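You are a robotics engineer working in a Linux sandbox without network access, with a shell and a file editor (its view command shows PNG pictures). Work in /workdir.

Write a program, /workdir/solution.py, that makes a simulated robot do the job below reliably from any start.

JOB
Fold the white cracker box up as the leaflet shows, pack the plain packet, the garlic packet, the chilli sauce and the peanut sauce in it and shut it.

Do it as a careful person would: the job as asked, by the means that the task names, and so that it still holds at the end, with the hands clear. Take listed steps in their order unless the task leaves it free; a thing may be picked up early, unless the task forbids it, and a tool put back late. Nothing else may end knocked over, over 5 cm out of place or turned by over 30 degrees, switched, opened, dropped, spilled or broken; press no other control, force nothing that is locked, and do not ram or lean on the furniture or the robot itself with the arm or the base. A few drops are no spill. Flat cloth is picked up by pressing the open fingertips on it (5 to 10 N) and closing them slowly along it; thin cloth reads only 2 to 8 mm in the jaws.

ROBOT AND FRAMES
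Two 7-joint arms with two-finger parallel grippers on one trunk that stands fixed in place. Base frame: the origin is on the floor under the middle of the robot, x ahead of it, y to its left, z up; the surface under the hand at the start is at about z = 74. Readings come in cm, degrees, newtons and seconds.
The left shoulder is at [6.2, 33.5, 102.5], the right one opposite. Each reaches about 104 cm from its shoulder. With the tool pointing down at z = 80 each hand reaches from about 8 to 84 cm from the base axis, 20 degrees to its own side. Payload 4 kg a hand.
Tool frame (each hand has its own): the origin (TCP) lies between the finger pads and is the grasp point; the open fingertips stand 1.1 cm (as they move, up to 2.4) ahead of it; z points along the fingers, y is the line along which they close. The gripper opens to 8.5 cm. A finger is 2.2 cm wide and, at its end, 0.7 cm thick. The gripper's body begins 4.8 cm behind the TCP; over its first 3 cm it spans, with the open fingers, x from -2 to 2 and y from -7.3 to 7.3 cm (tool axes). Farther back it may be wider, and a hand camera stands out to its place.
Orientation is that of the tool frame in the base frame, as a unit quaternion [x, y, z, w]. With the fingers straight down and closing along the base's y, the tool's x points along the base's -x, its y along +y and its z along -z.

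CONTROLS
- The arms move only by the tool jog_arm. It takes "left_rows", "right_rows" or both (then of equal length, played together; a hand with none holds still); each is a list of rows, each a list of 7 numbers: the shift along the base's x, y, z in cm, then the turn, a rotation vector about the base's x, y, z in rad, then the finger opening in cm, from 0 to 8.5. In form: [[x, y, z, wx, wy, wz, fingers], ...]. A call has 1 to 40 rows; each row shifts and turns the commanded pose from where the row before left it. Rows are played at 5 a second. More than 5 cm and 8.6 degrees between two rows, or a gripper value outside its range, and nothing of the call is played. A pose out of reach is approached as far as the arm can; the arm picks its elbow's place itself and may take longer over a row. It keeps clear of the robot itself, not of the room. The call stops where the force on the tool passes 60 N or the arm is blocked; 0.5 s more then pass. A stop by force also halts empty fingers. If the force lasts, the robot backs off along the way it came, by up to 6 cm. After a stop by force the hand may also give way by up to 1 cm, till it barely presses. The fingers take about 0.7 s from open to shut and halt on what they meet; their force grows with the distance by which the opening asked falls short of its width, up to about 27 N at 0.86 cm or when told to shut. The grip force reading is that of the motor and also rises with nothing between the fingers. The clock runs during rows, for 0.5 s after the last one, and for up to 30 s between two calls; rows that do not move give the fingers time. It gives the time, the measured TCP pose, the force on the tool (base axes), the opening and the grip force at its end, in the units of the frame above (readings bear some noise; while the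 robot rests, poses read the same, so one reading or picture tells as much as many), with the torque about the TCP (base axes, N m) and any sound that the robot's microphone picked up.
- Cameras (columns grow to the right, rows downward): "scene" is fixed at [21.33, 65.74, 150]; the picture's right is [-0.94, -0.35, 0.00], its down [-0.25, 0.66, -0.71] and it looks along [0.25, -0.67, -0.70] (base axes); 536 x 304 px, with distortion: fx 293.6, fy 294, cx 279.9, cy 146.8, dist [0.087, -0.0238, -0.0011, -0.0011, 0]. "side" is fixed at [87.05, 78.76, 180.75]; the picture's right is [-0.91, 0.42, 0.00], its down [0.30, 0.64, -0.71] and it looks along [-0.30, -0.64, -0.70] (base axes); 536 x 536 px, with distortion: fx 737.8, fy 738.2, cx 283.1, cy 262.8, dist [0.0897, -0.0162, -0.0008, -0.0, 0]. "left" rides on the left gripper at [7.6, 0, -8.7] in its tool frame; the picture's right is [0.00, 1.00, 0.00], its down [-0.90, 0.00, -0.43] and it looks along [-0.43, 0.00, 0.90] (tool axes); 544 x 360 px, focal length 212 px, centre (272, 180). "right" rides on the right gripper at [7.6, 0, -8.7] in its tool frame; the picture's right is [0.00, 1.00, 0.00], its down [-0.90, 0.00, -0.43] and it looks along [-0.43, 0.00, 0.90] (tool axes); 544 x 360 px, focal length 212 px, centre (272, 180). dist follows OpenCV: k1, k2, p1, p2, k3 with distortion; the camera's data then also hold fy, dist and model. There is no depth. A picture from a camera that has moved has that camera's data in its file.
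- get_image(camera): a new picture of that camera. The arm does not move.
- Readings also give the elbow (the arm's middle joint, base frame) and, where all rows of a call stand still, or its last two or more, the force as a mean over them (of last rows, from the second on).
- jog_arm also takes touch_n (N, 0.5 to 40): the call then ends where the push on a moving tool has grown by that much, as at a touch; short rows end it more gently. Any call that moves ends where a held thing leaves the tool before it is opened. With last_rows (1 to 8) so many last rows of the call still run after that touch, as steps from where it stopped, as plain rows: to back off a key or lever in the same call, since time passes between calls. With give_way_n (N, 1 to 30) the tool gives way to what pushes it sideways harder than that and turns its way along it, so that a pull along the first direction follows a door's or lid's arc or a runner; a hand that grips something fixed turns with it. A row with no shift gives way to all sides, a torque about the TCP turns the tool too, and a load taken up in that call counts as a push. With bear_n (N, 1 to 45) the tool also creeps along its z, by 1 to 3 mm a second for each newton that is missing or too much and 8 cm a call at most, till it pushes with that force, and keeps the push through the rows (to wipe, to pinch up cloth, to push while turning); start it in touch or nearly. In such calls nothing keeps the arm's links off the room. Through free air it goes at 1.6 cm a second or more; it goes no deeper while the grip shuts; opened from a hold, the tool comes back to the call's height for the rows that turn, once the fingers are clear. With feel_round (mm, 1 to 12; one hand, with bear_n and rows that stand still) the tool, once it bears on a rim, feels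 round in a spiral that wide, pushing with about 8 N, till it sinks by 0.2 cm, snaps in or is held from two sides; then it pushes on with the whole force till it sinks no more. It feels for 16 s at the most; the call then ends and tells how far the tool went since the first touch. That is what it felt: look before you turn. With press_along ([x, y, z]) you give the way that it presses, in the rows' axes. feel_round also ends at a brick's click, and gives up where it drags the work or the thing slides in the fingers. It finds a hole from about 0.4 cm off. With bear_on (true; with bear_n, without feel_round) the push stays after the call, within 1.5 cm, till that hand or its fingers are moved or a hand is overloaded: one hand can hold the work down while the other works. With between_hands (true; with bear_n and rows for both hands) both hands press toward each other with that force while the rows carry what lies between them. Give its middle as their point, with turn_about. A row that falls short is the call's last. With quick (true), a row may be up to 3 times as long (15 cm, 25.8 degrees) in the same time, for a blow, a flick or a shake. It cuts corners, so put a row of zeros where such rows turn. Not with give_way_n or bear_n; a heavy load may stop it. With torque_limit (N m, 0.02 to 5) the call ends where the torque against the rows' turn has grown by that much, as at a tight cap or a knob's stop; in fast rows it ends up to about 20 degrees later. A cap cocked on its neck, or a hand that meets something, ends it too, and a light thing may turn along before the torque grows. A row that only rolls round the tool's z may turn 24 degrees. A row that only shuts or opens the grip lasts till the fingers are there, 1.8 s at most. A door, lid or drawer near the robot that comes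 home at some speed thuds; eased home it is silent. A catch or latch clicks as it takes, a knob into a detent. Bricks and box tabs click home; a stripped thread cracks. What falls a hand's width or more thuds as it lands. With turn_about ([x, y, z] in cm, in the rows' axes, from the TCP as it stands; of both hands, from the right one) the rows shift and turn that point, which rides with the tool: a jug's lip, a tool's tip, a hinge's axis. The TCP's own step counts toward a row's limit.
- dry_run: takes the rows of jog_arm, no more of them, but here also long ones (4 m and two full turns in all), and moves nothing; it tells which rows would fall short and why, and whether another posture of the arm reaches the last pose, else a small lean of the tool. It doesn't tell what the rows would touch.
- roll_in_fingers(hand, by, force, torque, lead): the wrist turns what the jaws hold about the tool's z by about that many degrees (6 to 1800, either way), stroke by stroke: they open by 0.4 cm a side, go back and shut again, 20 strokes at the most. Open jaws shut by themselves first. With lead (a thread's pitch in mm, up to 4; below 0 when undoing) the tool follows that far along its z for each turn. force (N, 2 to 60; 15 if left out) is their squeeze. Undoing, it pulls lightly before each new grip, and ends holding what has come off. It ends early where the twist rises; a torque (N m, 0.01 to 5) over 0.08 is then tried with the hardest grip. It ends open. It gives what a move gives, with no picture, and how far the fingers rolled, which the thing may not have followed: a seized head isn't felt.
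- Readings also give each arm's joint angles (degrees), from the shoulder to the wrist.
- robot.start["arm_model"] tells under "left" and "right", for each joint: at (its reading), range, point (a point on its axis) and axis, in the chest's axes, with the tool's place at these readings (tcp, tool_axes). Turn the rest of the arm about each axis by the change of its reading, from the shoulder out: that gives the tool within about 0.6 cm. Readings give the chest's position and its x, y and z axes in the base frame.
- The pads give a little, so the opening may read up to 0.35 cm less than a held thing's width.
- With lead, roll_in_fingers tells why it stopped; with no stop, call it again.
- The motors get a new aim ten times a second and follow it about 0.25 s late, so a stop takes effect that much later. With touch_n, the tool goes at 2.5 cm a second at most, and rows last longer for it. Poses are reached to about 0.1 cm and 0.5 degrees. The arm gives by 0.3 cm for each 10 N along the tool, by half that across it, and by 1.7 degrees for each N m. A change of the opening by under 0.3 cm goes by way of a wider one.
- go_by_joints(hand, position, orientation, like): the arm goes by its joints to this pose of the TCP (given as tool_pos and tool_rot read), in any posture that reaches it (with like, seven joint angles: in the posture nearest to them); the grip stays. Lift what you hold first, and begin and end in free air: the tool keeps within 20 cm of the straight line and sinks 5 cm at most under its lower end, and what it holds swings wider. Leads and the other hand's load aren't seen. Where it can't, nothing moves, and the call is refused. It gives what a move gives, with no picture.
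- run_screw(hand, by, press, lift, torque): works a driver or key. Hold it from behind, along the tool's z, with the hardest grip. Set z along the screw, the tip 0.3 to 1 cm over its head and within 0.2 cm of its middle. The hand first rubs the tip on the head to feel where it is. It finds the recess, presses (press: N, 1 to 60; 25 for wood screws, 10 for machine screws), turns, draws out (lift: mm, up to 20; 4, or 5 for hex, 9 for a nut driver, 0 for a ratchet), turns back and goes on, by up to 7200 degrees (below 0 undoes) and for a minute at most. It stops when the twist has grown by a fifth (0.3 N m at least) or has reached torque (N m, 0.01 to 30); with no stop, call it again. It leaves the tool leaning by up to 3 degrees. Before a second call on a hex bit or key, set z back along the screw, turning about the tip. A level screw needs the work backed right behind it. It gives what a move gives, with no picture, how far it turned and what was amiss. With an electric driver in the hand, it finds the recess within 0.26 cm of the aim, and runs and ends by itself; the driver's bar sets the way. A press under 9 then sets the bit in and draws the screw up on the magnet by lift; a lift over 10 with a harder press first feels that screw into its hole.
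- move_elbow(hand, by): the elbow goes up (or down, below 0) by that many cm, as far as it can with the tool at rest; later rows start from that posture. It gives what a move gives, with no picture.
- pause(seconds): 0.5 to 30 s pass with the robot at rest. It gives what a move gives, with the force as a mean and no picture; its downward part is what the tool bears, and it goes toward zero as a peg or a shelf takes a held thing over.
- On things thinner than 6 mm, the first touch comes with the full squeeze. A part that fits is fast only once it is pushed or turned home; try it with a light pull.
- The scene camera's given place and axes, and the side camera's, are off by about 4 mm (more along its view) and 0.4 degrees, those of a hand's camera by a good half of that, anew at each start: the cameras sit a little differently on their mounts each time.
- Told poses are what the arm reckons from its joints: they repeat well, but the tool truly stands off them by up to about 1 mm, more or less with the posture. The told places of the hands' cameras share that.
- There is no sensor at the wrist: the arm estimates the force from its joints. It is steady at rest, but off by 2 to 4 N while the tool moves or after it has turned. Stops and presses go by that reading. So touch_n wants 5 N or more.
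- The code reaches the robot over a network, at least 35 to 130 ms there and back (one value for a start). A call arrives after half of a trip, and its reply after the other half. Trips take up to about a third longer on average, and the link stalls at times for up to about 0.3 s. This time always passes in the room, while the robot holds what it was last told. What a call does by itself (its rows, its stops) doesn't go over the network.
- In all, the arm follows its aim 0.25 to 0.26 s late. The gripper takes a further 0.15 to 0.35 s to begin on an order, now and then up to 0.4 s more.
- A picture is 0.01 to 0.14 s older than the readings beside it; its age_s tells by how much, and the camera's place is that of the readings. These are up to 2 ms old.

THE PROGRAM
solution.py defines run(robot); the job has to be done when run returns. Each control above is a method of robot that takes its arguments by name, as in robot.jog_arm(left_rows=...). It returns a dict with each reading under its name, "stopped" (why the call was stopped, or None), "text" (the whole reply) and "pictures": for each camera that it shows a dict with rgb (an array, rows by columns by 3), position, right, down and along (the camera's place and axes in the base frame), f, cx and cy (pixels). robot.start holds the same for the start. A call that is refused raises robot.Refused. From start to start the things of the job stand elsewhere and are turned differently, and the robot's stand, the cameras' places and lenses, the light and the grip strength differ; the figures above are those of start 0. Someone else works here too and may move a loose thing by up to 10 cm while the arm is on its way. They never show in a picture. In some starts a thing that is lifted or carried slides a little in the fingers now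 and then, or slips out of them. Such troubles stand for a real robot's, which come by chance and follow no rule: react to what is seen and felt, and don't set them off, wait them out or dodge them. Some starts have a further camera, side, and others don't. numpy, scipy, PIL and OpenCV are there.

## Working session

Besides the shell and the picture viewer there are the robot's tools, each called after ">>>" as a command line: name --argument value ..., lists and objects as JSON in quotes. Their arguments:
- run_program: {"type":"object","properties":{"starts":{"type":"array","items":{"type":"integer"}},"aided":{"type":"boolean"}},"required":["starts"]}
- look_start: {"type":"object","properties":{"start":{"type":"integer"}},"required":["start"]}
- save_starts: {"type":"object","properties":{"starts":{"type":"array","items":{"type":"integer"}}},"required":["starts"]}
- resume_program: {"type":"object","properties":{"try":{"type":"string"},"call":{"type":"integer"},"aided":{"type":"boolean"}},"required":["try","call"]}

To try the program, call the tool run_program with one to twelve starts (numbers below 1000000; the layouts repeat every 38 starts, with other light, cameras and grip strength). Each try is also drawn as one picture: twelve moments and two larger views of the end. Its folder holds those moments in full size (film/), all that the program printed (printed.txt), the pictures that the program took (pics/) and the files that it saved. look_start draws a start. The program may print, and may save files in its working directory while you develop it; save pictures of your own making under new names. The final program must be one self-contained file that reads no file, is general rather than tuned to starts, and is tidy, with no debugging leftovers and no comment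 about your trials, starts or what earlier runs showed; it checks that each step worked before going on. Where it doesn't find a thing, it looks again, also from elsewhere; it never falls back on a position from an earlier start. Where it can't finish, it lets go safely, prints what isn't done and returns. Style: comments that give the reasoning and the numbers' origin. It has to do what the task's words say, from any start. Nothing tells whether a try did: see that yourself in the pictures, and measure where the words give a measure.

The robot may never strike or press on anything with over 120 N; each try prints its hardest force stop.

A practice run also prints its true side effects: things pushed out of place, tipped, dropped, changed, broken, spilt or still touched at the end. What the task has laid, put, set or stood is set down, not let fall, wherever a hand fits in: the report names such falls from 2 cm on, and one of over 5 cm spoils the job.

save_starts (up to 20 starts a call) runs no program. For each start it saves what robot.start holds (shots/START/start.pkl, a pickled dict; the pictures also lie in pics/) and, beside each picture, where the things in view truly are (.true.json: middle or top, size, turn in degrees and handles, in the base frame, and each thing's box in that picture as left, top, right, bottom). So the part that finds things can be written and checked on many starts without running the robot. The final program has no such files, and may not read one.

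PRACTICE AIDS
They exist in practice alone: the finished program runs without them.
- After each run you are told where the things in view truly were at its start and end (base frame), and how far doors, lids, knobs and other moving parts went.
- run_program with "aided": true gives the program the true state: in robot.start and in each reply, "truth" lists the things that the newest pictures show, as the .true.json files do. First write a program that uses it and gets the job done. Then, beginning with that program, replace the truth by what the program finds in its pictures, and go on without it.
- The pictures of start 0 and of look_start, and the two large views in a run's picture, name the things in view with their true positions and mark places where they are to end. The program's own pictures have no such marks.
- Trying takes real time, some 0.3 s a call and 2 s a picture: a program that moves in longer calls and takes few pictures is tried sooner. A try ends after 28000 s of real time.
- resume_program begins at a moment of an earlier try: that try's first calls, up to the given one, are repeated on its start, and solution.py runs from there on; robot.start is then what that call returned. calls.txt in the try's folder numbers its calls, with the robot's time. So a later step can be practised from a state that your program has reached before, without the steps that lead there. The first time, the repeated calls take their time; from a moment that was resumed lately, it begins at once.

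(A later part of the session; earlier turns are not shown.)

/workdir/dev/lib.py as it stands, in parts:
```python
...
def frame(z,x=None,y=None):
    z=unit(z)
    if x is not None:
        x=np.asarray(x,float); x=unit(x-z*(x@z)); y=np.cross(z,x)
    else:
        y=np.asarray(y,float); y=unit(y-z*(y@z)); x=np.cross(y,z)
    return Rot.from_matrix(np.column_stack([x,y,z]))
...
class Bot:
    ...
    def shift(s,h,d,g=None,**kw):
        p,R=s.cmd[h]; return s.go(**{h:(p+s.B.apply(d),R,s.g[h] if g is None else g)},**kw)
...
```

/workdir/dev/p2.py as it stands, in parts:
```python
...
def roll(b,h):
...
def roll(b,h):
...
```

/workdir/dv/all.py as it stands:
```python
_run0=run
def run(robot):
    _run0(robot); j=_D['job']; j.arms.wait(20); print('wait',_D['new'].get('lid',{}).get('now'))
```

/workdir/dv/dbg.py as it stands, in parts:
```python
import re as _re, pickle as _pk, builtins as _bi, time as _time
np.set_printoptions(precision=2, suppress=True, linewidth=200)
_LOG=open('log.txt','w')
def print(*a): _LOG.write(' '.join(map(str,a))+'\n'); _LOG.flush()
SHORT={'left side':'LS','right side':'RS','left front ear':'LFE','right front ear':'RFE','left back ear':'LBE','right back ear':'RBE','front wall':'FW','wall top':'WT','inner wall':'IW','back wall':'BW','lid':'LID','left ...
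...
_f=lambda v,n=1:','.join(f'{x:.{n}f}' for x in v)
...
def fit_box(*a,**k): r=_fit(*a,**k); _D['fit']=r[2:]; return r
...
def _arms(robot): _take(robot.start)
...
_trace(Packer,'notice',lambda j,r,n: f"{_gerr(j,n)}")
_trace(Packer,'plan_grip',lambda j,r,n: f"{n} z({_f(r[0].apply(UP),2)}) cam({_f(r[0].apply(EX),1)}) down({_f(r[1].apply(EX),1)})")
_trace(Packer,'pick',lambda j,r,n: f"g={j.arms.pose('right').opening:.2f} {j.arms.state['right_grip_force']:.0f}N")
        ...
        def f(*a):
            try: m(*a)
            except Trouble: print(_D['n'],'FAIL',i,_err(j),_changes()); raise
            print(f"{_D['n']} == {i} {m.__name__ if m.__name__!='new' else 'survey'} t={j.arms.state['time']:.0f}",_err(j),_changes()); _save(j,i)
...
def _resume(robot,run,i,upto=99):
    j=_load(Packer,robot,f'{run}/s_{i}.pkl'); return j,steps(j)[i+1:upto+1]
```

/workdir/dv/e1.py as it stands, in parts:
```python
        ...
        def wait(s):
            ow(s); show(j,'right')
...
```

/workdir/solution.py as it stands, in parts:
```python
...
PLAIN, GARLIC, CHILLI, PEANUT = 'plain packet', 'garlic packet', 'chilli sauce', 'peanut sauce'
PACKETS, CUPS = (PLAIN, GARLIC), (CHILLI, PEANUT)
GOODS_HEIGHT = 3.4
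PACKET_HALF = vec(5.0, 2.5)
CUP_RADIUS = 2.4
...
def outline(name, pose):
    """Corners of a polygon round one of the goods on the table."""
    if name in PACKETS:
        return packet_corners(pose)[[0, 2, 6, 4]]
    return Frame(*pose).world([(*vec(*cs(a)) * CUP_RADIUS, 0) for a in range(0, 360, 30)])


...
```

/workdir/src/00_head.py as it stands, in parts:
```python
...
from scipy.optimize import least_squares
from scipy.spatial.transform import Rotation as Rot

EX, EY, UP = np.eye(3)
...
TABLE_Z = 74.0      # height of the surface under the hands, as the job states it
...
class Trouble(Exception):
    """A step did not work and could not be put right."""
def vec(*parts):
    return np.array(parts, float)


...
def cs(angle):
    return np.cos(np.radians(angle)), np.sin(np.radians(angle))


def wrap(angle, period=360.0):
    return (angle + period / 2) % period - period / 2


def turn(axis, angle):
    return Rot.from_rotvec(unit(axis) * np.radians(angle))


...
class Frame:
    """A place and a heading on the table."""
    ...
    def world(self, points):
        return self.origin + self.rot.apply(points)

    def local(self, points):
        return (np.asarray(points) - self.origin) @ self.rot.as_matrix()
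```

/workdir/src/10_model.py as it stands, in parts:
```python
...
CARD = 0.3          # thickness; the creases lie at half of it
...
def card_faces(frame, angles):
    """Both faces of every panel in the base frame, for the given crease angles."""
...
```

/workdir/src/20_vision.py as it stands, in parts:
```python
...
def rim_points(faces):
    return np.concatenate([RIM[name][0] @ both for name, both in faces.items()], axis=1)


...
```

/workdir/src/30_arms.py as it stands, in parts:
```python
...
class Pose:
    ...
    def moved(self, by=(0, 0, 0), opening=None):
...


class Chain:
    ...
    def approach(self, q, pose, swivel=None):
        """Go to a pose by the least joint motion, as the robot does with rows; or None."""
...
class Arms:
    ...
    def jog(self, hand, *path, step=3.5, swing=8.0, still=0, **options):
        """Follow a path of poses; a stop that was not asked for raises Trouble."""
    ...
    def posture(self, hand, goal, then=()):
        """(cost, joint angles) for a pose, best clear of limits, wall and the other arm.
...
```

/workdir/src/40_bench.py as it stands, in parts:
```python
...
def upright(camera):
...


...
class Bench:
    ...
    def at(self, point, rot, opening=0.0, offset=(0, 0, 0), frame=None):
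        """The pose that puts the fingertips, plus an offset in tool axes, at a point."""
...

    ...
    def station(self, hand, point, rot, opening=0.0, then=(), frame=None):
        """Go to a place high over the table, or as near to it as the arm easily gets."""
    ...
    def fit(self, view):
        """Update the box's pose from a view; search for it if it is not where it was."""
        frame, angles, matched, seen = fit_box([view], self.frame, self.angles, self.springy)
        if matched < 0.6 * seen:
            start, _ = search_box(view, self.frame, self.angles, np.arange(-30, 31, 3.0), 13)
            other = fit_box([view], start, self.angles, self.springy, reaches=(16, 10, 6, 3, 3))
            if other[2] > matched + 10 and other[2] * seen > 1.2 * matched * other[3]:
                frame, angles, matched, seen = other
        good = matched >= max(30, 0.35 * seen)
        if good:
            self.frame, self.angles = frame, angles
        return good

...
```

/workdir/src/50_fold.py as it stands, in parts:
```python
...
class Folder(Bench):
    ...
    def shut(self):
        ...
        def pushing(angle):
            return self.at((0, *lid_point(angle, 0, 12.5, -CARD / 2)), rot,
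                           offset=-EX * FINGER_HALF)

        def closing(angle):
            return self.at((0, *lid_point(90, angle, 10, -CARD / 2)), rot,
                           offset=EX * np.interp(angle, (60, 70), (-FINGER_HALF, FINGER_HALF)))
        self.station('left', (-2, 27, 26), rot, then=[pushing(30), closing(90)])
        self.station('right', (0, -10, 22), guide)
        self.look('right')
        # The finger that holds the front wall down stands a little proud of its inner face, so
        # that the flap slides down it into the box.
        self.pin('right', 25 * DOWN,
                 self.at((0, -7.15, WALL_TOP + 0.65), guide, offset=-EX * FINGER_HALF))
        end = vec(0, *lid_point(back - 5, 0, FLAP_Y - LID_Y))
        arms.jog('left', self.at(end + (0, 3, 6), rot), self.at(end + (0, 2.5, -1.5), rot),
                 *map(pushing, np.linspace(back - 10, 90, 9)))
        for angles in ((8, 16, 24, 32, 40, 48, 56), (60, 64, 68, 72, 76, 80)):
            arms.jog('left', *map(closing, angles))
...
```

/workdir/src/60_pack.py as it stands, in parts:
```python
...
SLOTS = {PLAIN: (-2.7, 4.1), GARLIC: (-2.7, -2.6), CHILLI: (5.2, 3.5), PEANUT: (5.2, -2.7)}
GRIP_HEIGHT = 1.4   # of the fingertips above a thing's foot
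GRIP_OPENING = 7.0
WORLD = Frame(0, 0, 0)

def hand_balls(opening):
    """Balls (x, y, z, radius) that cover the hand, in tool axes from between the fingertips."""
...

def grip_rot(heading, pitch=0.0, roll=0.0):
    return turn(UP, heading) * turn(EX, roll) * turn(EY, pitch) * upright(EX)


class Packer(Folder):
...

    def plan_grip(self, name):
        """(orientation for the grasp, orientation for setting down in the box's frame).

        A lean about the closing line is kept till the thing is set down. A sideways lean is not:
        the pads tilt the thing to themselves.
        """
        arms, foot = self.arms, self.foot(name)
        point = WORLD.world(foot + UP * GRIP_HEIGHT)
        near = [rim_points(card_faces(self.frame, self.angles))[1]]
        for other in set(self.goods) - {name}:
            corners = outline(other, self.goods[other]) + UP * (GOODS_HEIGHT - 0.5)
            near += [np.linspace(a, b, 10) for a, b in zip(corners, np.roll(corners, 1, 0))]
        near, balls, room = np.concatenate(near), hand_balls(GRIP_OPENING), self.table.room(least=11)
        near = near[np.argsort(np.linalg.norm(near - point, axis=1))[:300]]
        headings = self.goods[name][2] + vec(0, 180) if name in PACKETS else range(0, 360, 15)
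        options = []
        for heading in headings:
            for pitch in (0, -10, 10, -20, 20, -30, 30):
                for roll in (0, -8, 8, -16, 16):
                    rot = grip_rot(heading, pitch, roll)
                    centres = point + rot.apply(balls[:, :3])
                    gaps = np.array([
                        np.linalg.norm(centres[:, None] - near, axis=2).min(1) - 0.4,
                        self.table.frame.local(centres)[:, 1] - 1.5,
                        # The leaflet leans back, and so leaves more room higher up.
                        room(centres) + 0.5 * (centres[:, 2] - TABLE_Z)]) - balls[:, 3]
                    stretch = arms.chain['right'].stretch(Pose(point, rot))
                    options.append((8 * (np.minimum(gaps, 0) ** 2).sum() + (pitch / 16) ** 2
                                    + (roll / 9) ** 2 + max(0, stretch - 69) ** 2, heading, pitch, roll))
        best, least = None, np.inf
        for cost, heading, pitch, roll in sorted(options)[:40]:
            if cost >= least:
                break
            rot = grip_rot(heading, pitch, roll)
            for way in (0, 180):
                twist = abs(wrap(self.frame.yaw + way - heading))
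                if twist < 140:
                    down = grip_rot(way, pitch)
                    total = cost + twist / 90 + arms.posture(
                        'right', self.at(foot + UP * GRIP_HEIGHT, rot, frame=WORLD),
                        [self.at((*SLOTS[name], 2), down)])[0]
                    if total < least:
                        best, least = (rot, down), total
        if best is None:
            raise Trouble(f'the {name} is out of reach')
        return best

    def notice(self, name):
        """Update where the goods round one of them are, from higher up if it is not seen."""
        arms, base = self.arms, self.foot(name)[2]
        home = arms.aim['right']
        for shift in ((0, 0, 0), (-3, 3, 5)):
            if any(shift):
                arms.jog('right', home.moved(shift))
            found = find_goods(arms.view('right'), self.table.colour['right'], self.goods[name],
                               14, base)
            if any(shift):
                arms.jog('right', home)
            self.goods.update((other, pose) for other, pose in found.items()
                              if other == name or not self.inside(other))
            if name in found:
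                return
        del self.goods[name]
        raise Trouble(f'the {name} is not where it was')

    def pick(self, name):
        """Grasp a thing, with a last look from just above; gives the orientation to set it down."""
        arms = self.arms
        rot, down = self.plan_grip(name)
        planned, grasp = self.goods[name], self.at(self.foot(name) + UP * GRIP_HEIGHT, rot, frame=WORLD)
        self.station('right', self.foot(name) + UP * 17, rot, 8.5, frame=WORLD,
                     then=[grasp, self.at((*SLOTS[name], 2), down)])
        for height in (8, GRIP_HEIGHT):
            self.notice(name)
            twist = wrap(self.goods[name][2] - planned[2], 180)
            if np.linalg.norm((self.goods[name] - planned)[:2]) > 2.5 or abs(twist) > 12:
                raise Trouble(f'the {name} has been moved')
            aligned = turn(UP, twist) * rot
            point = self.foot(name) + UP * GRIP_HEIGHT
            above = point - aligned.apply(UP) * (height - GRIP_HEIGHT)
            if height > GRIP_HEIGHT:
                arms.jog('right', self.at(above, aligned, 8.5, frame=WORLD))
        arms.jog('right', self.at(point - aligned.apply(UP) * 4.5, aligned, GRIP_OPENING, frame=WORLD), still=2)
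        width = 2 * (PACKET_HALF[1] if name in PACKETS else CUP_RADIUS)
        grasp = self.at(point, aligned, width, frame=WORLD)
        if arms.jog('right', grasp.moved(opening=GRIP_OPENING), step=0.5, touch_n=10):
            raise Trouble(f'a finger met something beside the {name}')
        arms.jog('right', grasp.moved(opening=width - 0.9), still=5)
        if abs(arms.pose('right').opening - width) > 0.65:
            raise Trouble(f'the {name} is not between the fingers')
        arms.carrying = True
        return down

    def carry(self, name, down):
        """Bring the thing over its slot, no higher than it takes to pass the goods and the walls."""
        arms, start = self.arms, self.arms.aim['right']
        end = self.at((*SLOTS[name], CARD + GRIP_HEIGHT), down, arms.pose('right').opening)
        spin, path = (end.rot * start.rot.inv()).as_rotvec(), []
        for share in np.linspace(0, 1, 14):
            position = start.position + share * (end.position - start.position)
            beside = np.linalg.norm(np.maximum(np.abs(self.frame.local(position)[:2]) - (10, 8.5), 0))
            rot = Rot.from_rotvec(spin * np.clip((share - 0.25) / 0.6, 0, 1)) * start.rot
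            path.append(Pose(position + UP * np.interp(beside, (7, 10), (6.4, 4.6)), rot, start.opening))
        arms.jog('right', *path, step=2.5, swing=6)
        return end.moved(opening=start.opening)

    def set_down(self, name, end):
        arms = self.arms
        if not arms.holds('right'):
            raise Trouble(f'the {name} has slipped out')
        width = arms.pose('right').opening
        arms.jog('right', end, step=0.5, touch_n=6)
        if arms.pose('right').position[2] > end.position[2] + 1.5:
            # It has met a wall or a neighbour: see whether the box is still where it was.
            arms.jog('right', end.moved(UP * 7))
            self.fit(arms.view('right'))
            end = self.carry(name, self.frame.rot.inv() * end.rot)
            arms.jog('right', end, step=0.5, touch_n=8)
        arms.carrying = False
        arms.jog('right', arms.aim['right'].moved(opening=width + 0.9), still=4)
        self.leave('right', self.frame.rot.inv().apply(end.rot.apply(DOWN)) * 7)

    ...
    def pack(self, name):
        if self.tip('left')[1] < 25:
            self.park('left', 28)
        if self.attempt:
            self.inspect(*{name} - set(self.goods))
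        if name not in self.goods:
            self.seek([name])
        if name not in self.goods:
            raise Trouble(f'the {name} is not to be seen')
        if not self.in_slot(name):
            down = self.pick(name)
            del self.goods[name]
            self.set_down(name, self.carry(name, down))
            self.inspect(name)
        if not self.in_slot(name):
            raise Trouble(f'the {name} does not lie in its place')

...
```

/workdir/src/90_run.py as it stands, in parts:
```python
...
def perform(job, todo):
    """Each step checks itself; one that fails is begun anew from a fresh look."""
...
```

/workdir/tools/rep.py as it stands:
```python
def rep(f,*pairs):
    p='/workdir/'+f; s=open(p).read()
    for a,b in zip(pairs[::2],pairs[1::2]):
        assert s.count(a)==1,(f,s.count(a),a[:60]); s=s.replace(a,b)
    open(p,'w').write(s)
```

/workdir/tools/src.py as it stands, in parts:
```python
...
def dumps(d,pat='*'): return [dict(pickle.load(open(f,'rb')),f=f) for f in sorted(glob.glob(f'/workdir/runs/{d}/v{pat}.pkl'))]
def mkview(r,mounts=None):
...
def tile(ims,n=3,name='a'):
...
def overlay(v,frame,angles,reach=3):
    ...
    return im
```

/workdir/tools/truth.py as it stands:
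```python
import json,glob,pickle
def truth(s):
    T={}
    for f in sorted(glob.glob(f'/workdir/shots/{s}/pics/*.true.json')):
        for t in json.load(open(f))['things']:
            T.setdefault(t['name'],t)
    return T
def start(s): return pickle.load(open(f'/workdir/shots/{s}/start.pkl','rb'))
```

View /workdir/view/a.png

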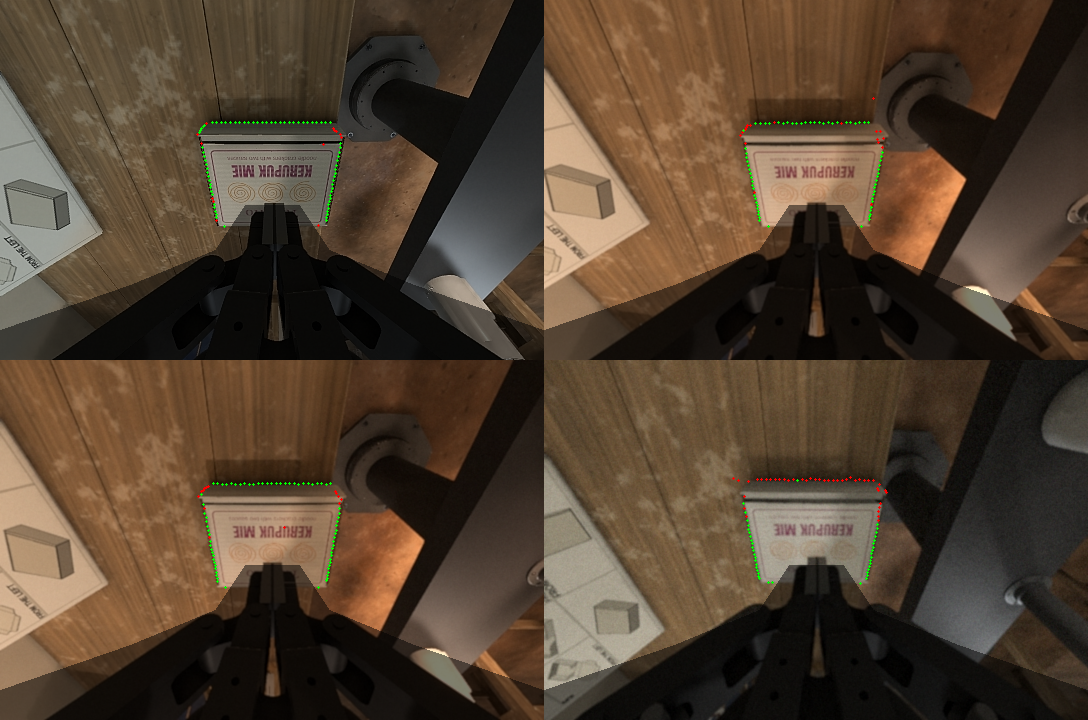

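```bash
cd /workdir && export OMP_NUM_THREADS=1 OPENBLAS_NUM_THREADS=1 && cat > /tmp/p.py <<'E'
import sys,re; sys.path.insert(0,'tools')
from rep import rep
rep('src/50_fold.py','''        self.station('right', (0, -10, 22), guide)
        arms.wait(5)
''','''        # Only from the side does a gaping lid stand out against the table.
        self.station('right', (-13, -4, 18), upright(-EY))
        arms.wait(5)
''')
s=open('src/60_pack.py').read()
a=s.index('    def plan_grip'); b=s.index('    def notice')
s=s[:a]+'''    def plan_grip(self, name):
        """The grip that keeps the hand clear of everything round a thing, with the least lean.

        A lean about the closing line is kept till the thing is set down. A sideways lean is not:
        the pads tilt the thing to themselves.
        """
        arms, foot = self.arms, self.foot(name)
        middle, room = WORLD.world(foot), self.table.room(least=11)
        near = [rim_points(card_faces(self.frame, self.angles))[1]]
        for other in set(self.goods) - {name}:
            corners = outline(other, self.goods[other]) + UP * (GOODS_HEIGHT - 0.5)
            near += [np.linspace(a, b, 40 // len(corners), endpoint=False)
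                     for a, b in zip(corners, np.roll(corners, 1, 0))]
        near = cKDTree(np.concatenate(near))
        headings = self.goods[name][2] + vec(0, 180) if name in PACKETS else range(0, 360, 15)
        options = []
        for choice in product(headings, (0, -10, 10, -20, 20, -30, 30), (0, -8, 8, -16, 16),
                              (0, -1.6, 1.6, -3.2, 3.2) if name in PACKETS else [0], (7.0, 6.0)):
            grip = Grip(*choice)
            point, balls = middle + grip.point(), hand_balls(grip.opening)
            centres = point + grip.rot().apply(balls[:, :3])
            gaps = np.array([near.query(centres)[0] - 0.4,
                             self.table.frame.local(centres)[:, 1] - 1.5,
                             # The leaflet leans back, and so leaves more room higher up.
                             room(centres) + 0.5 * (centres[:, 2] - TABLE_Z)]) - balls[:, 3]
            stretch = arms.chain['right'].stretch(Pose(point, grip.rot()))
            options.append((12 * (np.minimum(gaps, 0) ** 2).sum() + max(0, stretch - 69) ** 2
                            + (grip.pitch / 16) ** 2 + (grip.roll / 9) ** 2
                            + (grip.along / 3) ** 2 + 7 - grip.opening, grip))
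        best, least = None, np.inf
        for cost, grip in sorted(options)[:60]:
            for way in (0, 180):
                twist = abs(wrap(self.frame.yaw + way - grip.heading))
                if cost < least and twist < 140:
                    down = grip._replace(heading=way, roll=0)
                    # Towards the near side, the back ear stands in the finger's way.
                    total = cost + twist / 90 + (name == PLAIN) * max(0, -down.point()[0])
                    total += arms.posture('right', self.gripping(foot, grip),
                                          [self.in_box(name, down)])[0]
                    if total < least:
                        best, least = (grip, down), total
        if best is None:
            raise Trouble(f'the {name} is out of reach')
        return best

    def gripping(self, foot, grip, opening=8.5, back=0.0):
        """The hand round a thing whose foot is given in the base frame, or so far back from it."""
        return self.at(foot + grip.point(), grip.rot(), opening, UP * back, WORLD)

    def in_box(self, name, down, opening=5.0):
        return self.at(vec(*SLOTS[name], CARD) + down.point(), down.rot(), opening)

'''+s[b:]
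a=s.index('    def pick'); b=s.index('    def carry')
s=s[:a]+'''    def approach(self, name):
        """Bring the hand over a thing, with a last look from close by. Should it or a neighbour
        have been moved, the grip is planned anew."""
        for _ in range(3):
            known, (grip, down) = dict(self.goods), self.plan_grip(name)
            self.station('right', self.foot(name) + UP * 17, grip.rot(), 8.5, frame=WORLD,
                         then=[self.gripping(self.foot(name), grip), self.in_box(name, down)])
            for close in (False, True):
                self.notice(name)
                changes = {other: np.abs(wrap(pose - known.get(other, pose + 9), 180))
                           for other, pose in self.goods.items()}
                if any((change > (1.5, 1.5, 12)).any() for change in changes.values()):
                    break
                twist = wrap(self.goods[name][2] - known[name][2], 180)
                aligned = grip._replace(heading=grip.heading + twist)
                if close:
                    return aligned, down
                self.arms.jog('right', self.gripping(self.foot(name), aligned, back=6.6))
        raise Trouble(f'the things round the {name} do not lie still')

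    def pick(self, name):
        """Grasp a thing; gives the grip, in the box's frame, with which to set it down."""
        grip, down = self.approach(name)
        arms, foot = self.arms, self.foot(name)
        arms.jog('right', self.gripping(foot, grip, grip.opening, back=4.5), still=2)
        width = 2 * (PACKET_HALF[1] if name in PACKETS else CUP_RADIUS)
        grasp = self.gripping(foot, grip, width)
        if arms.jog('right', grasp.moved(opening=grip.opening), step=0.5, touch_n=10):
            raise Trouble(f'a finger met something beside the {name}')
        arms.jog('right', grasp.moved(opening=width - 0.9), still=5)
        if abs(arms.pose('right').opening - width) > 0.65:
            raise Trouble(f'the {name} is not between the fingers')
        arms.carrying = True
        return down

'''+s[b:]
open('src/60_pack.py','w').write(s)
rep('src/60_pack.py','''GRIP_OPENING = 7.0
''','','''def grip_rot(heading, pitch=0.0, roll=0.0):
    return turn(UP, heading) * turn(EX, roll) * turn(EY, pitch) * upright(EX)
''','''class Grip(NamedTuple):
    heading: float  # of the camera's side of the hand
    pitch: float    # lean about the closing line
    roll: float     # lean to the side
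    along: float    # from the thing's middle towards the heading
    opening: float

    def rot(self):
        return turn(UP, self.heading) * turn(EX, self.roll) * turn(EY, self.pitch) * upright(EX)

    def point(self):
        """Where the fingertips are, from the middle of the thing's foot."""
        return vec(*self.along * vec(*cs(self.heading)), GRIP_HEIGHT)
''','''        end = self.at((*SLOTS[name], CARD + GRIP_HEIGHT), down, arms.pose('right').opening)
''','''        end = self.in_box(name, down, arms.pose('right').opening)
''','''    def set_down(self, name, end):
        arms = self.arms
''','''    def set_down(self, name, down):
        arms, end = self.arms, self.carry(name, down)
''','self.carry(name, self.frame.rot.inv() * end.rot)','self.carry(name, down)',
'self.set_down(name, self.carry(name, down))','self.set_down(name, down)')
rep('src/00_head.py','import re\n','import re\nfrom itertools import product\nfrom typing import NamedTuple\n','from scipy.spatial.transform','from scipy.spatial import cKDTree\nfrom scipy.spatial.transform')
rep('dv/dbg.py','''f"{n} z({_f(r[0].apply(UP),2)}) cam({_f(r[0].apply(EX),1)}) down({_f(r[1].apply(EX),1)})")''','''f"{n} {_f(r[0])} way {r[1][0]}")''')
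E
python3 /tmp/p.py; ./build all.py; time python3 tools/kmock.py 2 23 2>&1 | tail -20; grep " == 1[59] " runs/065_start23/log.txt runs/065_start22/log.txt
```

```text
2 t584 c271 apart2.7@34 wall8.2@133 lim13@12r[78,32,92,97,-32,85,-162] miss0@325 end-49.5@0 | 59,6,-6 -> 50,4,0 ; 50,4,0 -> 51,-7,0 ['Could not roll the front wall over and lock it: the fingers missed the inner wall.']
23 t556 c269 apart2.7@34 wall6.6@132 lim0@12r[74,21,74,97,-20,78,-175] miss0@323 end-49.5@0 | 44,5,-3 -> 41,4,-3 ; 41,4,-3 -> 47,-7,0 ['Could not roll the front wall over and lock it: the fingers missed the inner wall.']
runs/065_start23/log.txt:283 == 15 pack t=548 e(-0.0,0.0,0.2) 
runs/065_start22/log.txt:289 == 15 pack t=577 e(-0.0,0.1,-0.3) 
runs/065_start22/log.txt:333 == 19 check_goods t=660 e(-0.0,0.1,-0.2) 
real	0m14.764s
user	0m24.182s
sys	0m0.289s
```

```bash
cd /workdir && cat > dv/e1.py <<'E'
def run(robot):
    _arms(robot); j,st=_resume(robot,'065_start23',15); perform(j,st)
E
./build e1.py
```

```text
(no output)
```

>>> resume_program --try "065_start23" --call 283 --aided true

```text
start 23: the program ran to its end; ended at 694 s after 71 calls; force stops 0; side effects: none; picture: runs/066_start23/film.png
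truly, at the start (base frame, cm): white cracker box middle [43.7, 5.4, 74.1], turned -5.0 degrees; plain packet middle [28.8, -19.1, 75.7], turned 5.0 degrees; white cracker box inside top [43.7, 5.6, 74.3], turned -5.0 degrees; garlic packet middle [41.4, -31.0, 75.7], turned 9.0 degrees; chilli sauce middle [50.0, -20.5, 75.7], turned 101.0 degrees; peanut sauce middle [56.9, -33.3, 75.7], turned -54.0 degrees; white cracker box right side middle [55.7, 4.4, 74.1], turned to 0.0 degrees (shut 90.0, open 0.0); white cracker box right back ear middle [56.5, 14.9, 74.1], turned to 0.0 degrees (shut 90.0, open 0.0); white cracker box back wall middle [44.5, 16.0, 74.1], turned to -0.0 degrees (shut 90.0, open 0.0); white cracker box right front ear middle [54.8, -6.3, 74.1], turned to -0.0 degrees (shut 90.0, open 0.0); white cracker box front wall middle [42.8, -5.1, 74.1], turned to -0.0 degrees (shut 90.0, open 0.0); white cracker box right lid wing middle [56.4, 25.4, 74.1], turned to 0.0 degrees (shut 90.0, open 0.0); white cracker box wall top middle [42.6, -7.8, 74.1], turned to -0.0 degrees (shut 90.0, open 0.0); white cracker box lid middle [45.4, 26.0, 74.1], turned to 0.0 degrees (shut 90.0, open 0.0); white cracker box inner wall middle [42.4, -10.5, 74.1], turned to 0.0 degrees (shut 90.0, open 0.0); white cracker box left side middle [31.6, 6.4, 74.1], turned to 0.0 degrees (shut 90.0, open 0.0)
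truly, at the end (base frame, cm): white cracker box middle [41.6, -6.5, 74.1], turned -12.0 degrees; plain packet middle [39.9, -1.6, 76.0], turned -12.0 degrees; white cracker box inside top [41.7, -6.3, 74.3], turned -12.0 degrees; garlic packet middle [38.5, -8.4, 76.0], turned -12.0 degrees; chilli sauce middle [47.5, -3.5, 76.0], turned 99.0 degrees; peanut sauce middle [46.3, -10.1, 76.0], turned -51.0 degrees; white cracker box left lid wing middle [33.0, -4.3, 77.1], turned to 98.7 degrees (shut 90.0, open 0.0); white cracker box left side middle [32.2, -4.5, 76.6], turned to 90.1 degrees (shut 90.0, open 0.0); white cracker box left front ear middle [33.5, -12.8, 76.5], turned to 89.6 degrees (shut 90.0, open 0.0); white cracker box wall top middle [40.1, -14.1, 79.0], turned to 89.0 degrees (shut 90.0, open 0.0); white cracker box lid middle [41.8, -5.8, 79.0], turned to 92.5 degrees (shut 90.0, open 0.0); white cracker box lid flap middle [40.2, -13.3, 77.0], turned to 87.1 degrees (shut 90.0, open 0.0); white cracker box left back ear middle [36.4, 2.6, 76.5], turned to 89.4 degrees (shut 90.0, open 0.0); white cracker box inner wall middle [40.1, -13.8, 76.6], turned to 90.2 degrees (shut 90.0, open 0.0); white cracker box front wall middle [40.0, -14.5, 76.6], turned to 89.4 degrees (shut 90.0, open 0.0); white cracker box back wall middle [43.3, 1.6, 76.6], turned to 87.4 degrees (shut 90.0, open 0.0)
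truly, parts that move: white cracker box right side turns from 90 (shut) to 0 (open) degrees: 0 at the start, 0 to 161.2 on the way, 90 at the end; white cracker box right back ear turns from 90 (shut) to 0 (open) degrees: 0 at the start, -78.9 to 153.5 on the way, 84.9 at the end; white cracker box back wall turns from 90 (shut) to 0 (open) degrees: -0 at the start, -0.2 to 90.5 on the way, 87.4 at the end; white cracker box right front ear turns from 90 (shut) to 0 (open) degrees: -0 at the start, -78.8 to 143.4 on the way, 89.6 at the end; white cracker box front wall turns from 90 (shut) to 0 (open) degrees: -0 at the start, -0 to 90.7 on the way, 89.4 at the end; white cracker box right lid wing turns from 90 (shut) to 0 (open) degrees: 0 at the start, 0 to 172 on the way, 100.7 at the end; white cracker box wall top turns from 90 (shut) to 0 (open) degrees: -0 at the start, -0 to 98.1 on the way, 89 at the end; white cracker box lid turns from 90 (shut) to 0 (open) degrees: 0 at the start, -2.7 to 92.5 on the way, 92.5 at the end
```

```bash
cd /workdir && cat runs/066_start23/log.txt | cut -c1-150
```

```text
283 plan_grip garlic packet 8.9,0.0,0.0,0.0,7.0 way 0 LS=90 RS=90 LFE=90 RFE=90 FW=89 WT=89 IW=90 LW=99 FL=84
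285 notice ga err(-0.1,0.3,-0) true in box(4.8,-24.1,1.7,21) RW=101
285 plan_grip garlic packet 8.7,0.0,0.0,-1.6,7.0 way 0 
287 notice ga err(-0.1,0.3,-0) true in box(4.8,-24.1,1.7,21) 
289 notice ga err(-0.1,0.3,0) true in box(4.8,-24.1,1.7,21) 
292 pick g=4.91 23N 
293 carry g=4.91 ga? LBE=88 BW=23
296 set_down e(-0.0,0.0,0.2) 
300 look r e(-0.1,0.1,2.2) 79/148  
300 == 16 pack t=572 e(-0.1,0.1,2.2) 
300 plan_grip chilli sauce 165.0,0.0,0.0,0.0,7.0 way 180 
303 notice ch err(-0.2,0.1) true in box(3.7,-17.7,1.7) 
305 notice ch err(-0.2,0.0) true in box(3.7,-17.7,1.7) 
308 pick g=4.72 23N 
309 carry g=4.72 ch? RBE=89
312 set_down e(-0.1,0.1,2.2) RBE=85
315 look r e(-0.1,-0.0,0.2) 99/129  
315 == 17 pack t=607 e(-0.1,-0.0,0.2) 
315 plan_grip peanut sauce 345.0,0.0,0.0,0.0,7.0 way 0 
318 notice pe err(0.0,0.2) true in box(20.4,-23.3,1.7) 
320 notice pe err(0.0,0.2) true in box(20.4,-23.3,1.7) 
323 pick g=4.72 23N 
324 carry g=4.72 pe? 
  TEXT 325 stopped in row 13 (right hand): the force on the tool changed by as much as was asked; the commanded pose now  0,-1,1 1,2,4
327 set_down e(-0.1,-0.0,0.2) 
330 look r e(-0.2,0.1,2.0) 49/133  
330 == 18 pack t=639 e(-0.2,0.1,2.0) 
330 == 19 check_goods t=639 e(-0.2,0.1,2.0) 
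335 look r e(0.0,0.1,-0.0) 64/88  
339 pin r(-0.0,-8.2,5.0) F(-1,1,23) 
354 look r e(0.1,0.2,0.2) 111/120 LID~92 BW=87 LID=92 FL=87
354 == 20 shut t=694 e(0.1,0.2,0.2) 
The box is folded, packed and shut.
```

```bash
cd /workdir && export OMP_NUM_THREADS=1 && cat > tools/t12.py <<'E'
from src import *
ims=[]
for d,n in (('066_start23',300),('066_start23',330),('066_start23',315),('066_start23',354)):
    r=dumps(d,'%03d_*'%n)[0]; v=mkview(r); f,a,m,s=fit_box([v],Frame(*r['frame']),r['angles'],r['springy']); ims.append(overlay(v,f,a)); print(f.pose-r['frame'],m,s,{k:(round(r['angles'][k]),round(a[k])) for k in r['springy']})
tile(ims,2)
E
python3 tools/t12.py; grep -h "look" runs/065*/log.txt | python3 -c "
import sys,re,numpy as np
E=np.array([[float(x) for x in re.search(r'e\((.*?)\)',l)[1].split(',')] for l in sys.stdin if ' look ' in l and 'e(' in l]); print(len(E),np.percentile(abs(E),(50,90,99,100),axis=0))"
```

```text
[-0.12  0.07  2.  ] 63 130 {'back': (23, 23), 'flap': (83, 82)}
[-0.07  0.11  1.8 ] 56 131 {'back': (22, 22), 'flap': (80, 80)}
[ 0.04 -0.12 -2.06] 99 129 {'back': (23, 22), 'flap': (82, 80)}
[ 0.04 -0.03  0.11] 111 120 {}
488 [[0.1 0.1 0.1]
 [0.2 0.2 0.4]
 [0.3 0.8 0.7]
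 [0.4 0.9 2. ]]
```

View /workdir/view/a.png

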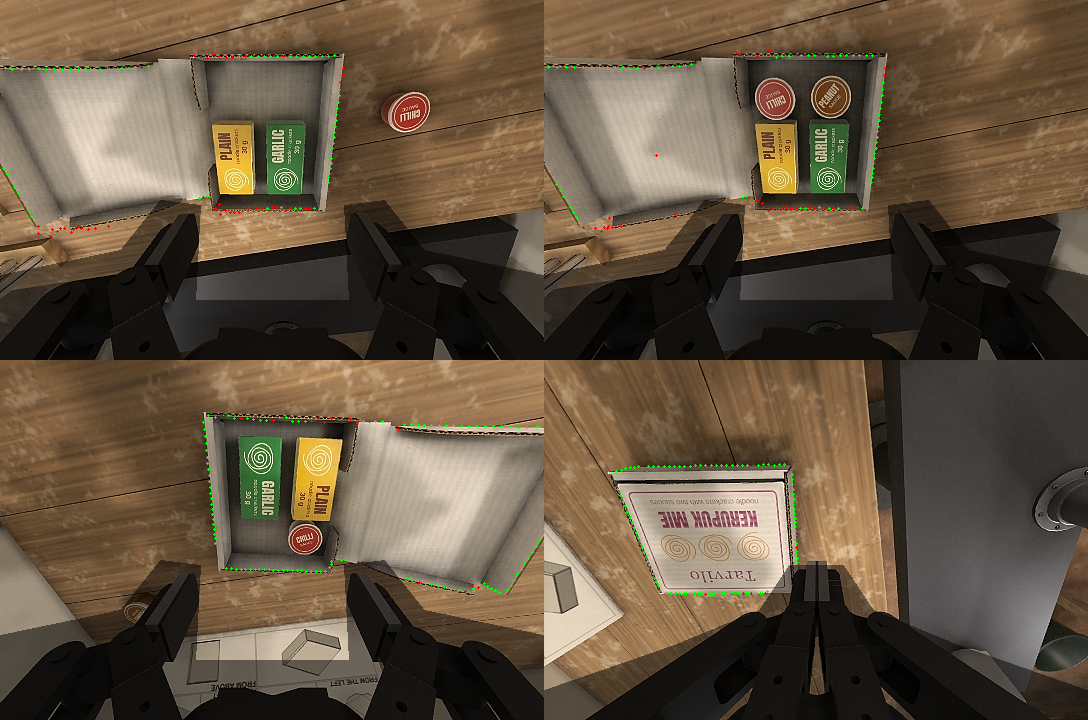

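```bash
cd /workdir && export OMP_NUM_THREADS=1 OPENBLAS_NUM_THREADS=1 && cat > tools/t16.py <<'E'
"""box fit variants on dumps"""
exec(open('/workdir/tools/src.py').read())
import os,re
from multiprocessing import Pool
def tp(T):
    b=T.get('white cracker box')
    if not b: return None
    p={k:np.array(v['pivot'][:2]) for k,v in T.items() if 'pivot' in v}; yaw=b['yaw']
    for a,c,o in(('left side','right side',0),('front wall','back wall',90)):
        if a in p and c in p: d=p[c]-p[a]; yaw=np.clip(np.degrees(np.arctan2(d[1],d[0]))-o,b['yaw']-.5,b['yaw']+.5); break
    return vec(*b['centre'][:2],yaw)
def one(d):
    out=[]; L=open(f'/workdir/runs/{d}/log.txt').read()
    for n in re.findall(r'(\d+) look',L):
        r=dumps(d,'%03d_*'%int(n))
        if not r or tp(r[0]['truth']) is None: continue
        r=r[0]; v=mkview(r); t=tp(r['truth'])
        a=fit_box([v],Frame(*r['frame']),r['angles'],r['springy']); b=fit_box([v],Frame(*r['frame']),r['angles'],r['springy'],reaches=(4,3,3))
        out.append((d[4:]+'/'+n,a[0].pose-t,b[0].pose-t,a[2:],b[2:]))
    return out
if __name__=='__main__':
    ds=[os.path.basename(d) for p in sys.argv[1:] for d in sorted(glob.glob(f'/workdir/runs/{p}*'))]
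    R=sum(Pool(2).map(one,ds),[])
    A=np.abs([r[1] for r in R]); C=np.abs([r[2] if r[4][0]>r[3][0] else r[1] for r in R])
    print(len(R)); print(np.percentile(A,(50,90,99,100),axis=0).T); print(np.percentile(C,(50,90,99,100),axis=0).T)
    for r,c,a in zip(R,C,A):
        if (c>(.5,.55,1)).any() or (a>(.5,.55,1)).any(): print(r)
E
python3 tools/t16.py 065 066
```

```text
493
[[0.09 0.2  0.33 0.44]
 [0.12 0.25 0.7  0.87]
 [0.14 0.37 1.5  2.22]]
[[0.09 0.2  0.33 0.44]
 [0.12 0.24 0.66 0.87]
 [0.14 0.36 0.65 1.76]]
('start18/146', array([-0.14, -0.66, -0.01]), array([-0.05, -0.15,  0.02]), (np.int64(88), np.int64(131)), (np.int64(84), np.int64(134)))
('start20/144', array([-0.21, -0.78,  0.4 ]), array([ 0.04, -0.25,  0.71]), (np.int64(72), np.int64(134)), (np.int64(79), np.int64(135)))
('start22/272', array([-0.07,  0.85,  0.02]), array([-0.07,  0.82,  0.04]), (np.int64(72), np.int64(121)), (np.int64(71), np.int64(121)))
('start23/266', array([ 0.18,  0.7 , -0.08]), array([ 0.18,  0.68, -0.02]), (np.int64(72), np.int64(105)), (np.int64(80), np.int64(106)))
('start24/270', array([0.12, 0.76, 0.12]), array([0.1 , 0.83, 0.02]), (np.int64(79), np.int64(122)), (np.int64(74), np.int64(121)))
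('start24/287', array([0.01, 0.01, 1.82]), array([ 0.06,  0.06, -0.07]), (np.int64(62), np.int64(140)), (np.int64(96), np.int64(150)))
('start24/302', array([-0.08,  0.12,  2.01]), array([ 0.08,  0.09, -0.02]), (np.int64(67), np.int64(142)), (np.int64(103), np.int64(148)))
('start24/316', array([-0.02, -0.01,  1.76]), array([-0.08,  0.03,  1.98]), (np.int64(85), np.int64(152)), (np.int64(67), np.int64(139)))
('start24/330', array([-0.12,  0.07,  1.48]), array([-0.12,  0.01,  1.52]), (np.int64(65), np.int64(136)), (np.int64(65), np.int64(136)))
('start25/291', array([-0.15,  0.82, -0.24]), array([-0.16,  0.85, -0.16]), (np.int64(62), np.int64(109)), (np.int64(62), np.int64(109)))
('start7/246', array([-0.05,  0.87,  0.4 ]), array([-0.06,  0.87,  0.39]), (np.int64(83), np.int64(112)), (np.int64(82), np.int64(120)))
('start23/300', array([-0.13,  0.11,  2.22]), array([0.01, 0.06, 0.18]), (np.int64(63), np.int64(130)), (np.int64(92), np.int64(149)))
('start23/330', array([-0.16,  0.1 ,  1.96]), array([-0.  ,  0.04,  0.13]), (np.int64(56), np.int64(131)), (np.int64(105), np.int64(149)))
```

```bash
cd /workdir && export OMP_NUM_THREADS=1 OPENBLAS_NUM_THREADS=1 && cat > /tmp/p.py <<'E'
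import sys,re; sys.path.insert(0,'tools')
from rep import rep
rep('src/40_bench.py','''        frame, angles, matched, seen = fit_box([view], self.frame, self.angles, self.springy)
        if matched''','''        # A short reach keeps the fit off a neighbouring edge, a long one follows a small shift.
        frame, angles, matched, seen = max(
            (fit_box([view], self.frame, self.angles, self.springy, reaches=reaches)
             for reaches in ((12, 6, 3, 3), (4, 3, 3))), key=lambda fit: fit[2])
        if matched''')
rep('src/60_pack.py','''        if self.attempt:
            self.inspect''','''        if self.attempt or not any(map(self.inside, self.goods)):
            self.inspect''')
E
python3 /tmp/p.py; ./build all.py; python3 tools/kmock.py 26 2>&1 | tail -20
```

```text
26 t570 c267 apart1.4@47 wall4@249 lim7@96r[27,30,-1,138,2,13,-25] miss0@322 end-54.5@0 | 50,-8,-9 -> 46,-9,4 ; 46,-9,4 -> 47,-9,0 ['Could not roll the front wall over and lock it: the fingers missed the inner wall.']
```

>>> run_program --starts '[26,27,28,29,30,31,32,34,35,36,37,6]' --aided true

```text
start 26: the program ran to its end; ended at 758 s after 359 calls; force stops 0; side effects: none; picture: runs/067_start26/film.png
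truly, at the start (base frame, cm): white cracker box middle [50.4, -8.0, 74.1], turned -10.0 degrees; plain packet middle [41.6, -43.0, 75.7], turned -68.0 degrees; white cracker box inside top [50.4, -7.8, 74.3], turned -10.0 degrees; garlic packet middle [52.7, -37.5, 75.7], turned -66.0 degrees; chilli sauce middle [42.8, -32.7, 75.7], turned -94.0 degrees; peanut sauce middle [68.7, -44.4, 75.7], turned 56.0 degrees; white cracker box left front ear middle [36.6, -16.4, 74.1], turned to -0.0 degrees (shut 90.0, open 0.0); white cracker box inner wall middle [47.5, -23.8, 74.1], turned to 0.0 degrees (shut 90.0, open 0.0); white cracker box wall top middle [48.0, -21.1, 74.1], turned to -0.0 degrees (shut 90.0, open 0.0); white cracker box left side middle [38.5, -5.9, 74.1], turned to 0.0 degrees (shut 90.0, open 0.0); white cracker box front wall middle [48.5, -18.4, 74.1], turned to -0.0 degrees (shut 90.0, open 0.0); white cracker box back wall middle [52.3, 2.4, 74.1], turned to -0.0 degrees (shut 90.0, open 0.0); white cracker box left back ear middle [40.4, 4.5, 74.1], turned to 0.0 degrees (shut 90.0, open 0.0); white cracker box right side middle [62.3, -10.2, 74.1], turned to 0.0 degrees (shut 90.0, open 0.0); white cracker box right back ear middle [64.1, 0.2, 74.1], turned to 0.0 degrees (shut 90.0, open 0.0); white cracker box right front ear middle [60.3, -20.7, 74.1], turned to -0.0 degrees (shut 90.0, open 0.0)
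truly, at the end (base frame, cm): white cracker box middle [49.8, -8.6, 74.1], turned -7.0 degrees; plain packet middle [47.2, -4.0, 76.0], turned -6.0 degrees; white cracker box inside top [49.8, -8.4, 74.3], turned -7.0 degrees; garlic packet middle [47.1, -10.7, 76.0], turned -7.0 degrees; chilli sauce middle [54.9, -5.5, 76.0], turned -100.0 degrees; peanut sauce middle [54.8, -11.5, 76.0], turned 127.0 degrees; white cracker box left lid wing middle [41.0, -7.1, 77.2], turned to 98.6 degrees (shut 90.0, open 0.0); white cracker box left side middle [40.2, -7.4, 76.6], turned to 90.1 degrees (shut 90.0, open 0.0); white cracker box left front ear middle [42.2, -15.6, 76.5], turned to 89.6 degrees (shut 90.0, open 0.0); white cracker box wall top middle [48.9, -16.4, 78.9], turned to 92.7 degrees (shut 90.0, open 0.0); white cracker box lid middle [49.9, -7.8, 79.0], turned to 92.1 degrees (shut 90.0, open 0.0); white cracker box lid flap middle [49.0, -15.5, 77.1], turned to 87.4 degrees (shut 90.0, open 0.0); white cracker box left back ear middle [43.8, 0.0, 76.5], turned to 89.4 degrees (shut 90.0, open 0.0); white cracker box inner wall middle [48.9, -16.0, 76.6], turned to 86.4 degrees (shut 90.0, open 0.0); white cracker box front wall middle [48.8, -16.7, 76.6], turned to 89.4 degrees (shut 90.0, open 0.0); white cracker box back wall middle [50.7, -0.3, 76.6], turned to 87.4 degrees (shut 90.0, open 0.0)
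truly, parts that move: white cracker box left front ear turns from 90 (shut) to 0 (open) degrees: -0 at the start, -78.9 to 146.2 on the way, 89.6 at the end; white cracker box inner wall turns from 90 (shut) to 0 (open) degrees: 0 at the start, 0 to 108.2 on the way, 86.4 at the end; white cracker box wall top turns from 90 (shut) to 0 (open) degrees: -0 at the start, -0 to 98.2 on the way, 92.7 at the end; white cracker box left side turns from 90 (shut) to 0 (open) degrees: 0 at the start, 0 to 161.1 on the way, 90.1 at the end; white cracker box front wall turns from 90 (shut) to 0 (open) degrees: -0 at the start, -0 to 90.7 on the way, 89.4 at the end; white cracker box back wall turns from 90 (shut) to 0 (open) degrees: -0 at the start, -0.3 to 90.5 on the way, 87.4 at the end; white cracker box left back ear turns from 90 (shut) to 0 (open) degrees: 0 at the start, -78.9 to 154.2 on the way, 89.4 at the end; white cracker box right side turns from 90 (shut) to 0 (open) degrees: 0 at the start, 0 to 161.2 on the way, 90.1 at the end

start 27: the program ran to its end; ended at 761 s after 356 calls; force stops 0; side effects: none; picture: runs/067_start27/film.png
truly, at the start (base frame, cm): white cracker box middle [50.1, -0.7, 74.1], turned 7.0 degrees; plain packet middle [44.4, -38.0, 75.7], turned 167.0 degrees; white cracker box inside top [50.0, -0.5, 74.3], turned 7.0 degrees; garlic packet middle [57.0, -31.8, 75.7], turned -82.0 degrees; chilli sauce middle [45.0, -28.2, 75.7], turned -146.0 degrees; peanut sauce middle [67.0, -33.8, 75.7], turned -116.0 degrees; white cracker box left side middle [38.1, -2.1, 74.1], turned to 0.0 degrees (shut 90.0, open 0.0); white cracker box left back ear middle [36.9, 8.3, 74.1], turned to 0.0 degrees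 (shut 90.0, open 0.0); white cracker box left front ear middle [39.4, -12.8, 74.1], turned to -0.0 degrees (shut 90.0, open 0.0); white cracker box back wall middle [48.8, 9.8, 74.1], turned to -0.0 degrees (shut 90.0, open 0.0); white cracker box front wall middle [51.3, -11.2, 74.1], turned to -0.0 degrees (shut 90.0, open 0.0); white cracker box wall top middle [51.6, -13.9, 74.1], turned to -0.0 degrees (shut 90.0, open 0.0); white cracker box left lid wing middle [36.6, 18.8, 74.1], turned to 0.0 degrees (shut 90.0, open 0.0); white cracker box inner wall middle [51.9, -16.6, 74.1], turned to 0.0 degrees (shut 90.0, open 0.0); white cracker box lid middle [47.6, 19.8, 74.1], turned to 0.0 degrees (shut 90.0, open 0.0); white cracker box right side middle [62.0, 0.7, 74.1], turned to 0.0 degrees (shut 90.0, open 0.0)
truly, at the end (base frame, cm): white cracker box middle [44.0, -12.6, 74.1], turned 0.0 degrees; plain packet middle [41.1, -8.4, 76.0], turned -180.0 degrees; white cracker box inside top [44.0, -12.4, 74.3], turned 0.0 degrees; garlic packet middle [41.6, -15.3, 76.0], turned 0.0 degrees; chilli sauce middle [49.2, -8.8, 76.0], turned -146.0 degrees; peanut sauce middle [49.2, -15.4, 76.0], turned -116.0 degrees; white cracker box left lid wing middle [35.1, -12.2, 77.1], turned to 99.1 degrees (shut 90.0, open 0.0); white cracker box left side middle [34.4, -12.6, 76.6], turned to 89.9 degrees (shut 90.0, open 0.0); white cracker box left front ear middle [37.3, -20.5, 76.6], turned to 89.6 degrees (shut 90.0, open 0.0); white cracker box wall top middle [44.1, -20.4, 78.9], turned to 92.5 degrees (shut 90.0, open 0.0); white cracker box lid middle [44.0, -11.9, 78.9], turned to 92.6 degrees (shut 90.0, open 0.0); white cracker box lid flap middle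 [44.0, -19.6, 77.0], turned to 87.0 degrees (shut 90.0, open 0.0); white cracker box left back ear middle [37.0, -4.8, 76.5], turned to 89.4 degrees (shut 90.0, open 0.0); white cracker box inner wall middle [44.1, -20.0, 76.6], turned to 86.7 degrees (shut 90.0, open 0.0); white cracker box front wall middle [44.1, -20.8, 76.6], turned to 89.4 degrees (shut 90.0, open 0.0); white cracker box back wall middle [44.0, -4.3, 76.6], turned to 87.4 degrees (shut 90.0, open 0.0)
truly, parts that move: white cracker box left side turns from 90 (shut) to 0 (open) degrees: 0 at the start, 0 to 161.2 on the way, 89.9 at the end; white cracker box left back ear turns from 90 (shut) to 0 (open) degrees: 0 at the start, -78.9 to 151.7 on the way, 89.4 at the end; white cracker box left front ear turns from 90 (shut) to 0 (open) degrees: -0 at the start, -78.8 to 141.3 on the way, 89.6 at the end; white cracker box back wall turns from 90 (shut) to 0 (open) degrees: -0 at the start, -0.2 to 90.5 on the way, 87.4 at the end; white cracker box front wall turns from 90 (shut) to 0 (open) degrees: -0 at the start, -0 to 90.8 on the way, 89.4 at the end; white cracker box wall top turns from 90 (shut) to 0 (open) degrees: -0 at the start, -0 to 97.9 on the way, 92.5 at the end; white cracker box left lid wing turns from 90 (shut) to 0 (open) degrees: 0 at the start, -0.2 to 172 on the way, 99.1 at the end; white cracker box inner wall turns from 90 (shut) to 0 (open) degrees: 0 at the start, 0 to 108.8 on the way, 86.7 at the end

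start 28: the program ran to its end; ended at 749 s after 365 calls; force stops 0; side effects: none; picture: runs/067_start28/film.png
truly, at the start (base frame, cm): white cracker box middle [47.3, -9.0, 74.1], turned -25.0 degrees; plain packet middle [39.1, -40.4, 75.7], turned -121.0 degrees; white cracker box inside top [47.4, -8.9, 74.3], turned -25.0 degrees; garlic packet middle [71.3, -36.4, 75.7], turned -177.0 degrees; chilli sauce middle [51.9, -37.4, 75.7], turned 162.0 degrees; peanut sauce middle [63.1, -44.2, 75.7], turned 154.0 degrees; white cracker box back wall middle [51.7, 0.6, 74.1], turned to -0.0 degrees (shut 90.0, open 0.0); white cracker box lid middle [55.9, 9.7, 74.1], turned to 0.0 degrees (shut 90.0, open 0.0); white cracker box right back ear middle [62.6, -4.5, 74.1], turned to 0.0 degrees (shut 90.0, open 0.0); white cracker box right lid wing middle [66.1, 5.4, 74.1], turned to 0.0 degrees (shut 90.0, open 0.0); white cracker box left back ear middle [40.7, 5.5, 74.1], turned to 0.0 degrees (shut 90.0, open 0.0); white cracker box inner wall middle [40.7, -23.6, 74.1], turned to 0.0 degrees (shut 90.0, open 0.0); white cracker box right side middle [58.3, -14.1, 74.1], turned to 0.0 degrees (shut 90.0, open 0.0); white cracker box left lid wing middle [46.0, 14.6, 74.1], turned to 0.0 degrees (shut 90.0, open 0.0); white cracker box wall top middle [41.8, -21.1, 74.1], turned to -0.0 degrees (shut 90.0, open 0.0); leaflet middle [82.3, 7.4, 87.3], turned -88.0 degrees
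truly, at the end (base frame, cm): white cracker box middle [49.4, -9.3, 74.1], turned 8.0 degrees; plain packet middle [45.9, -5.3, 76.0], turned -173.0 degrees; white cracker box inside top [49.4, -9.1, 74.3], turned 8.0 degrees; garlic packet middle [47.1, -12.0, 76.0], turned -172.0 degrees; chilli sauce middle [53.7, -4.9, 76.0], turned 110.0 degrees; peanut sauce middle [54.5, -11.3, 76.0], turned 72.0 degrees; white cracker box left lid wing middle [40.5, -10.1, 77.3], turned to 99.7 degrees (shut 90.0, open 0.0); white cracker box left side middle [39.9, -10.6, 76.6], turned to 90.5 degrees (shut 90.0, open 0.0); white cracker box left front ear middle [43.8, -17.9, 76.5], turned to 89.6 degrees (shut 90.0, open 0.0); white cracker box wall top middle [50.5, -17.0, 78.9], turned to 92.4 degrees (shut 90.0, open 0.0); white cracker box lid middle [49.3, -8.5, 79.1], turned to 91.6 degrees (shut 90.0, open 0.0); white cracker box lid flap middle [50.4, -16.2, 77.3], turned to 87.8 degrees (shut 90.0, open 0.0); white cracker box left back ear middle [41.4, -2.4, 76.5], turned to 89.4 degrees (shut 90.0, open 0.0); white cracker box inner wall middle [50.4, -16.7, 76.6], turned to 86.7 degrees (shut 90.0, open 0.0); white cracker box front wall middle [50.5, -17.4, 76.6], turned to 89.4 degrees (shut 90.0, open 0.0); white cracker box back wall middle [48.2, -1.1, 76.6], turned to 87.3 degrees (shut 90.0, open 0.0)
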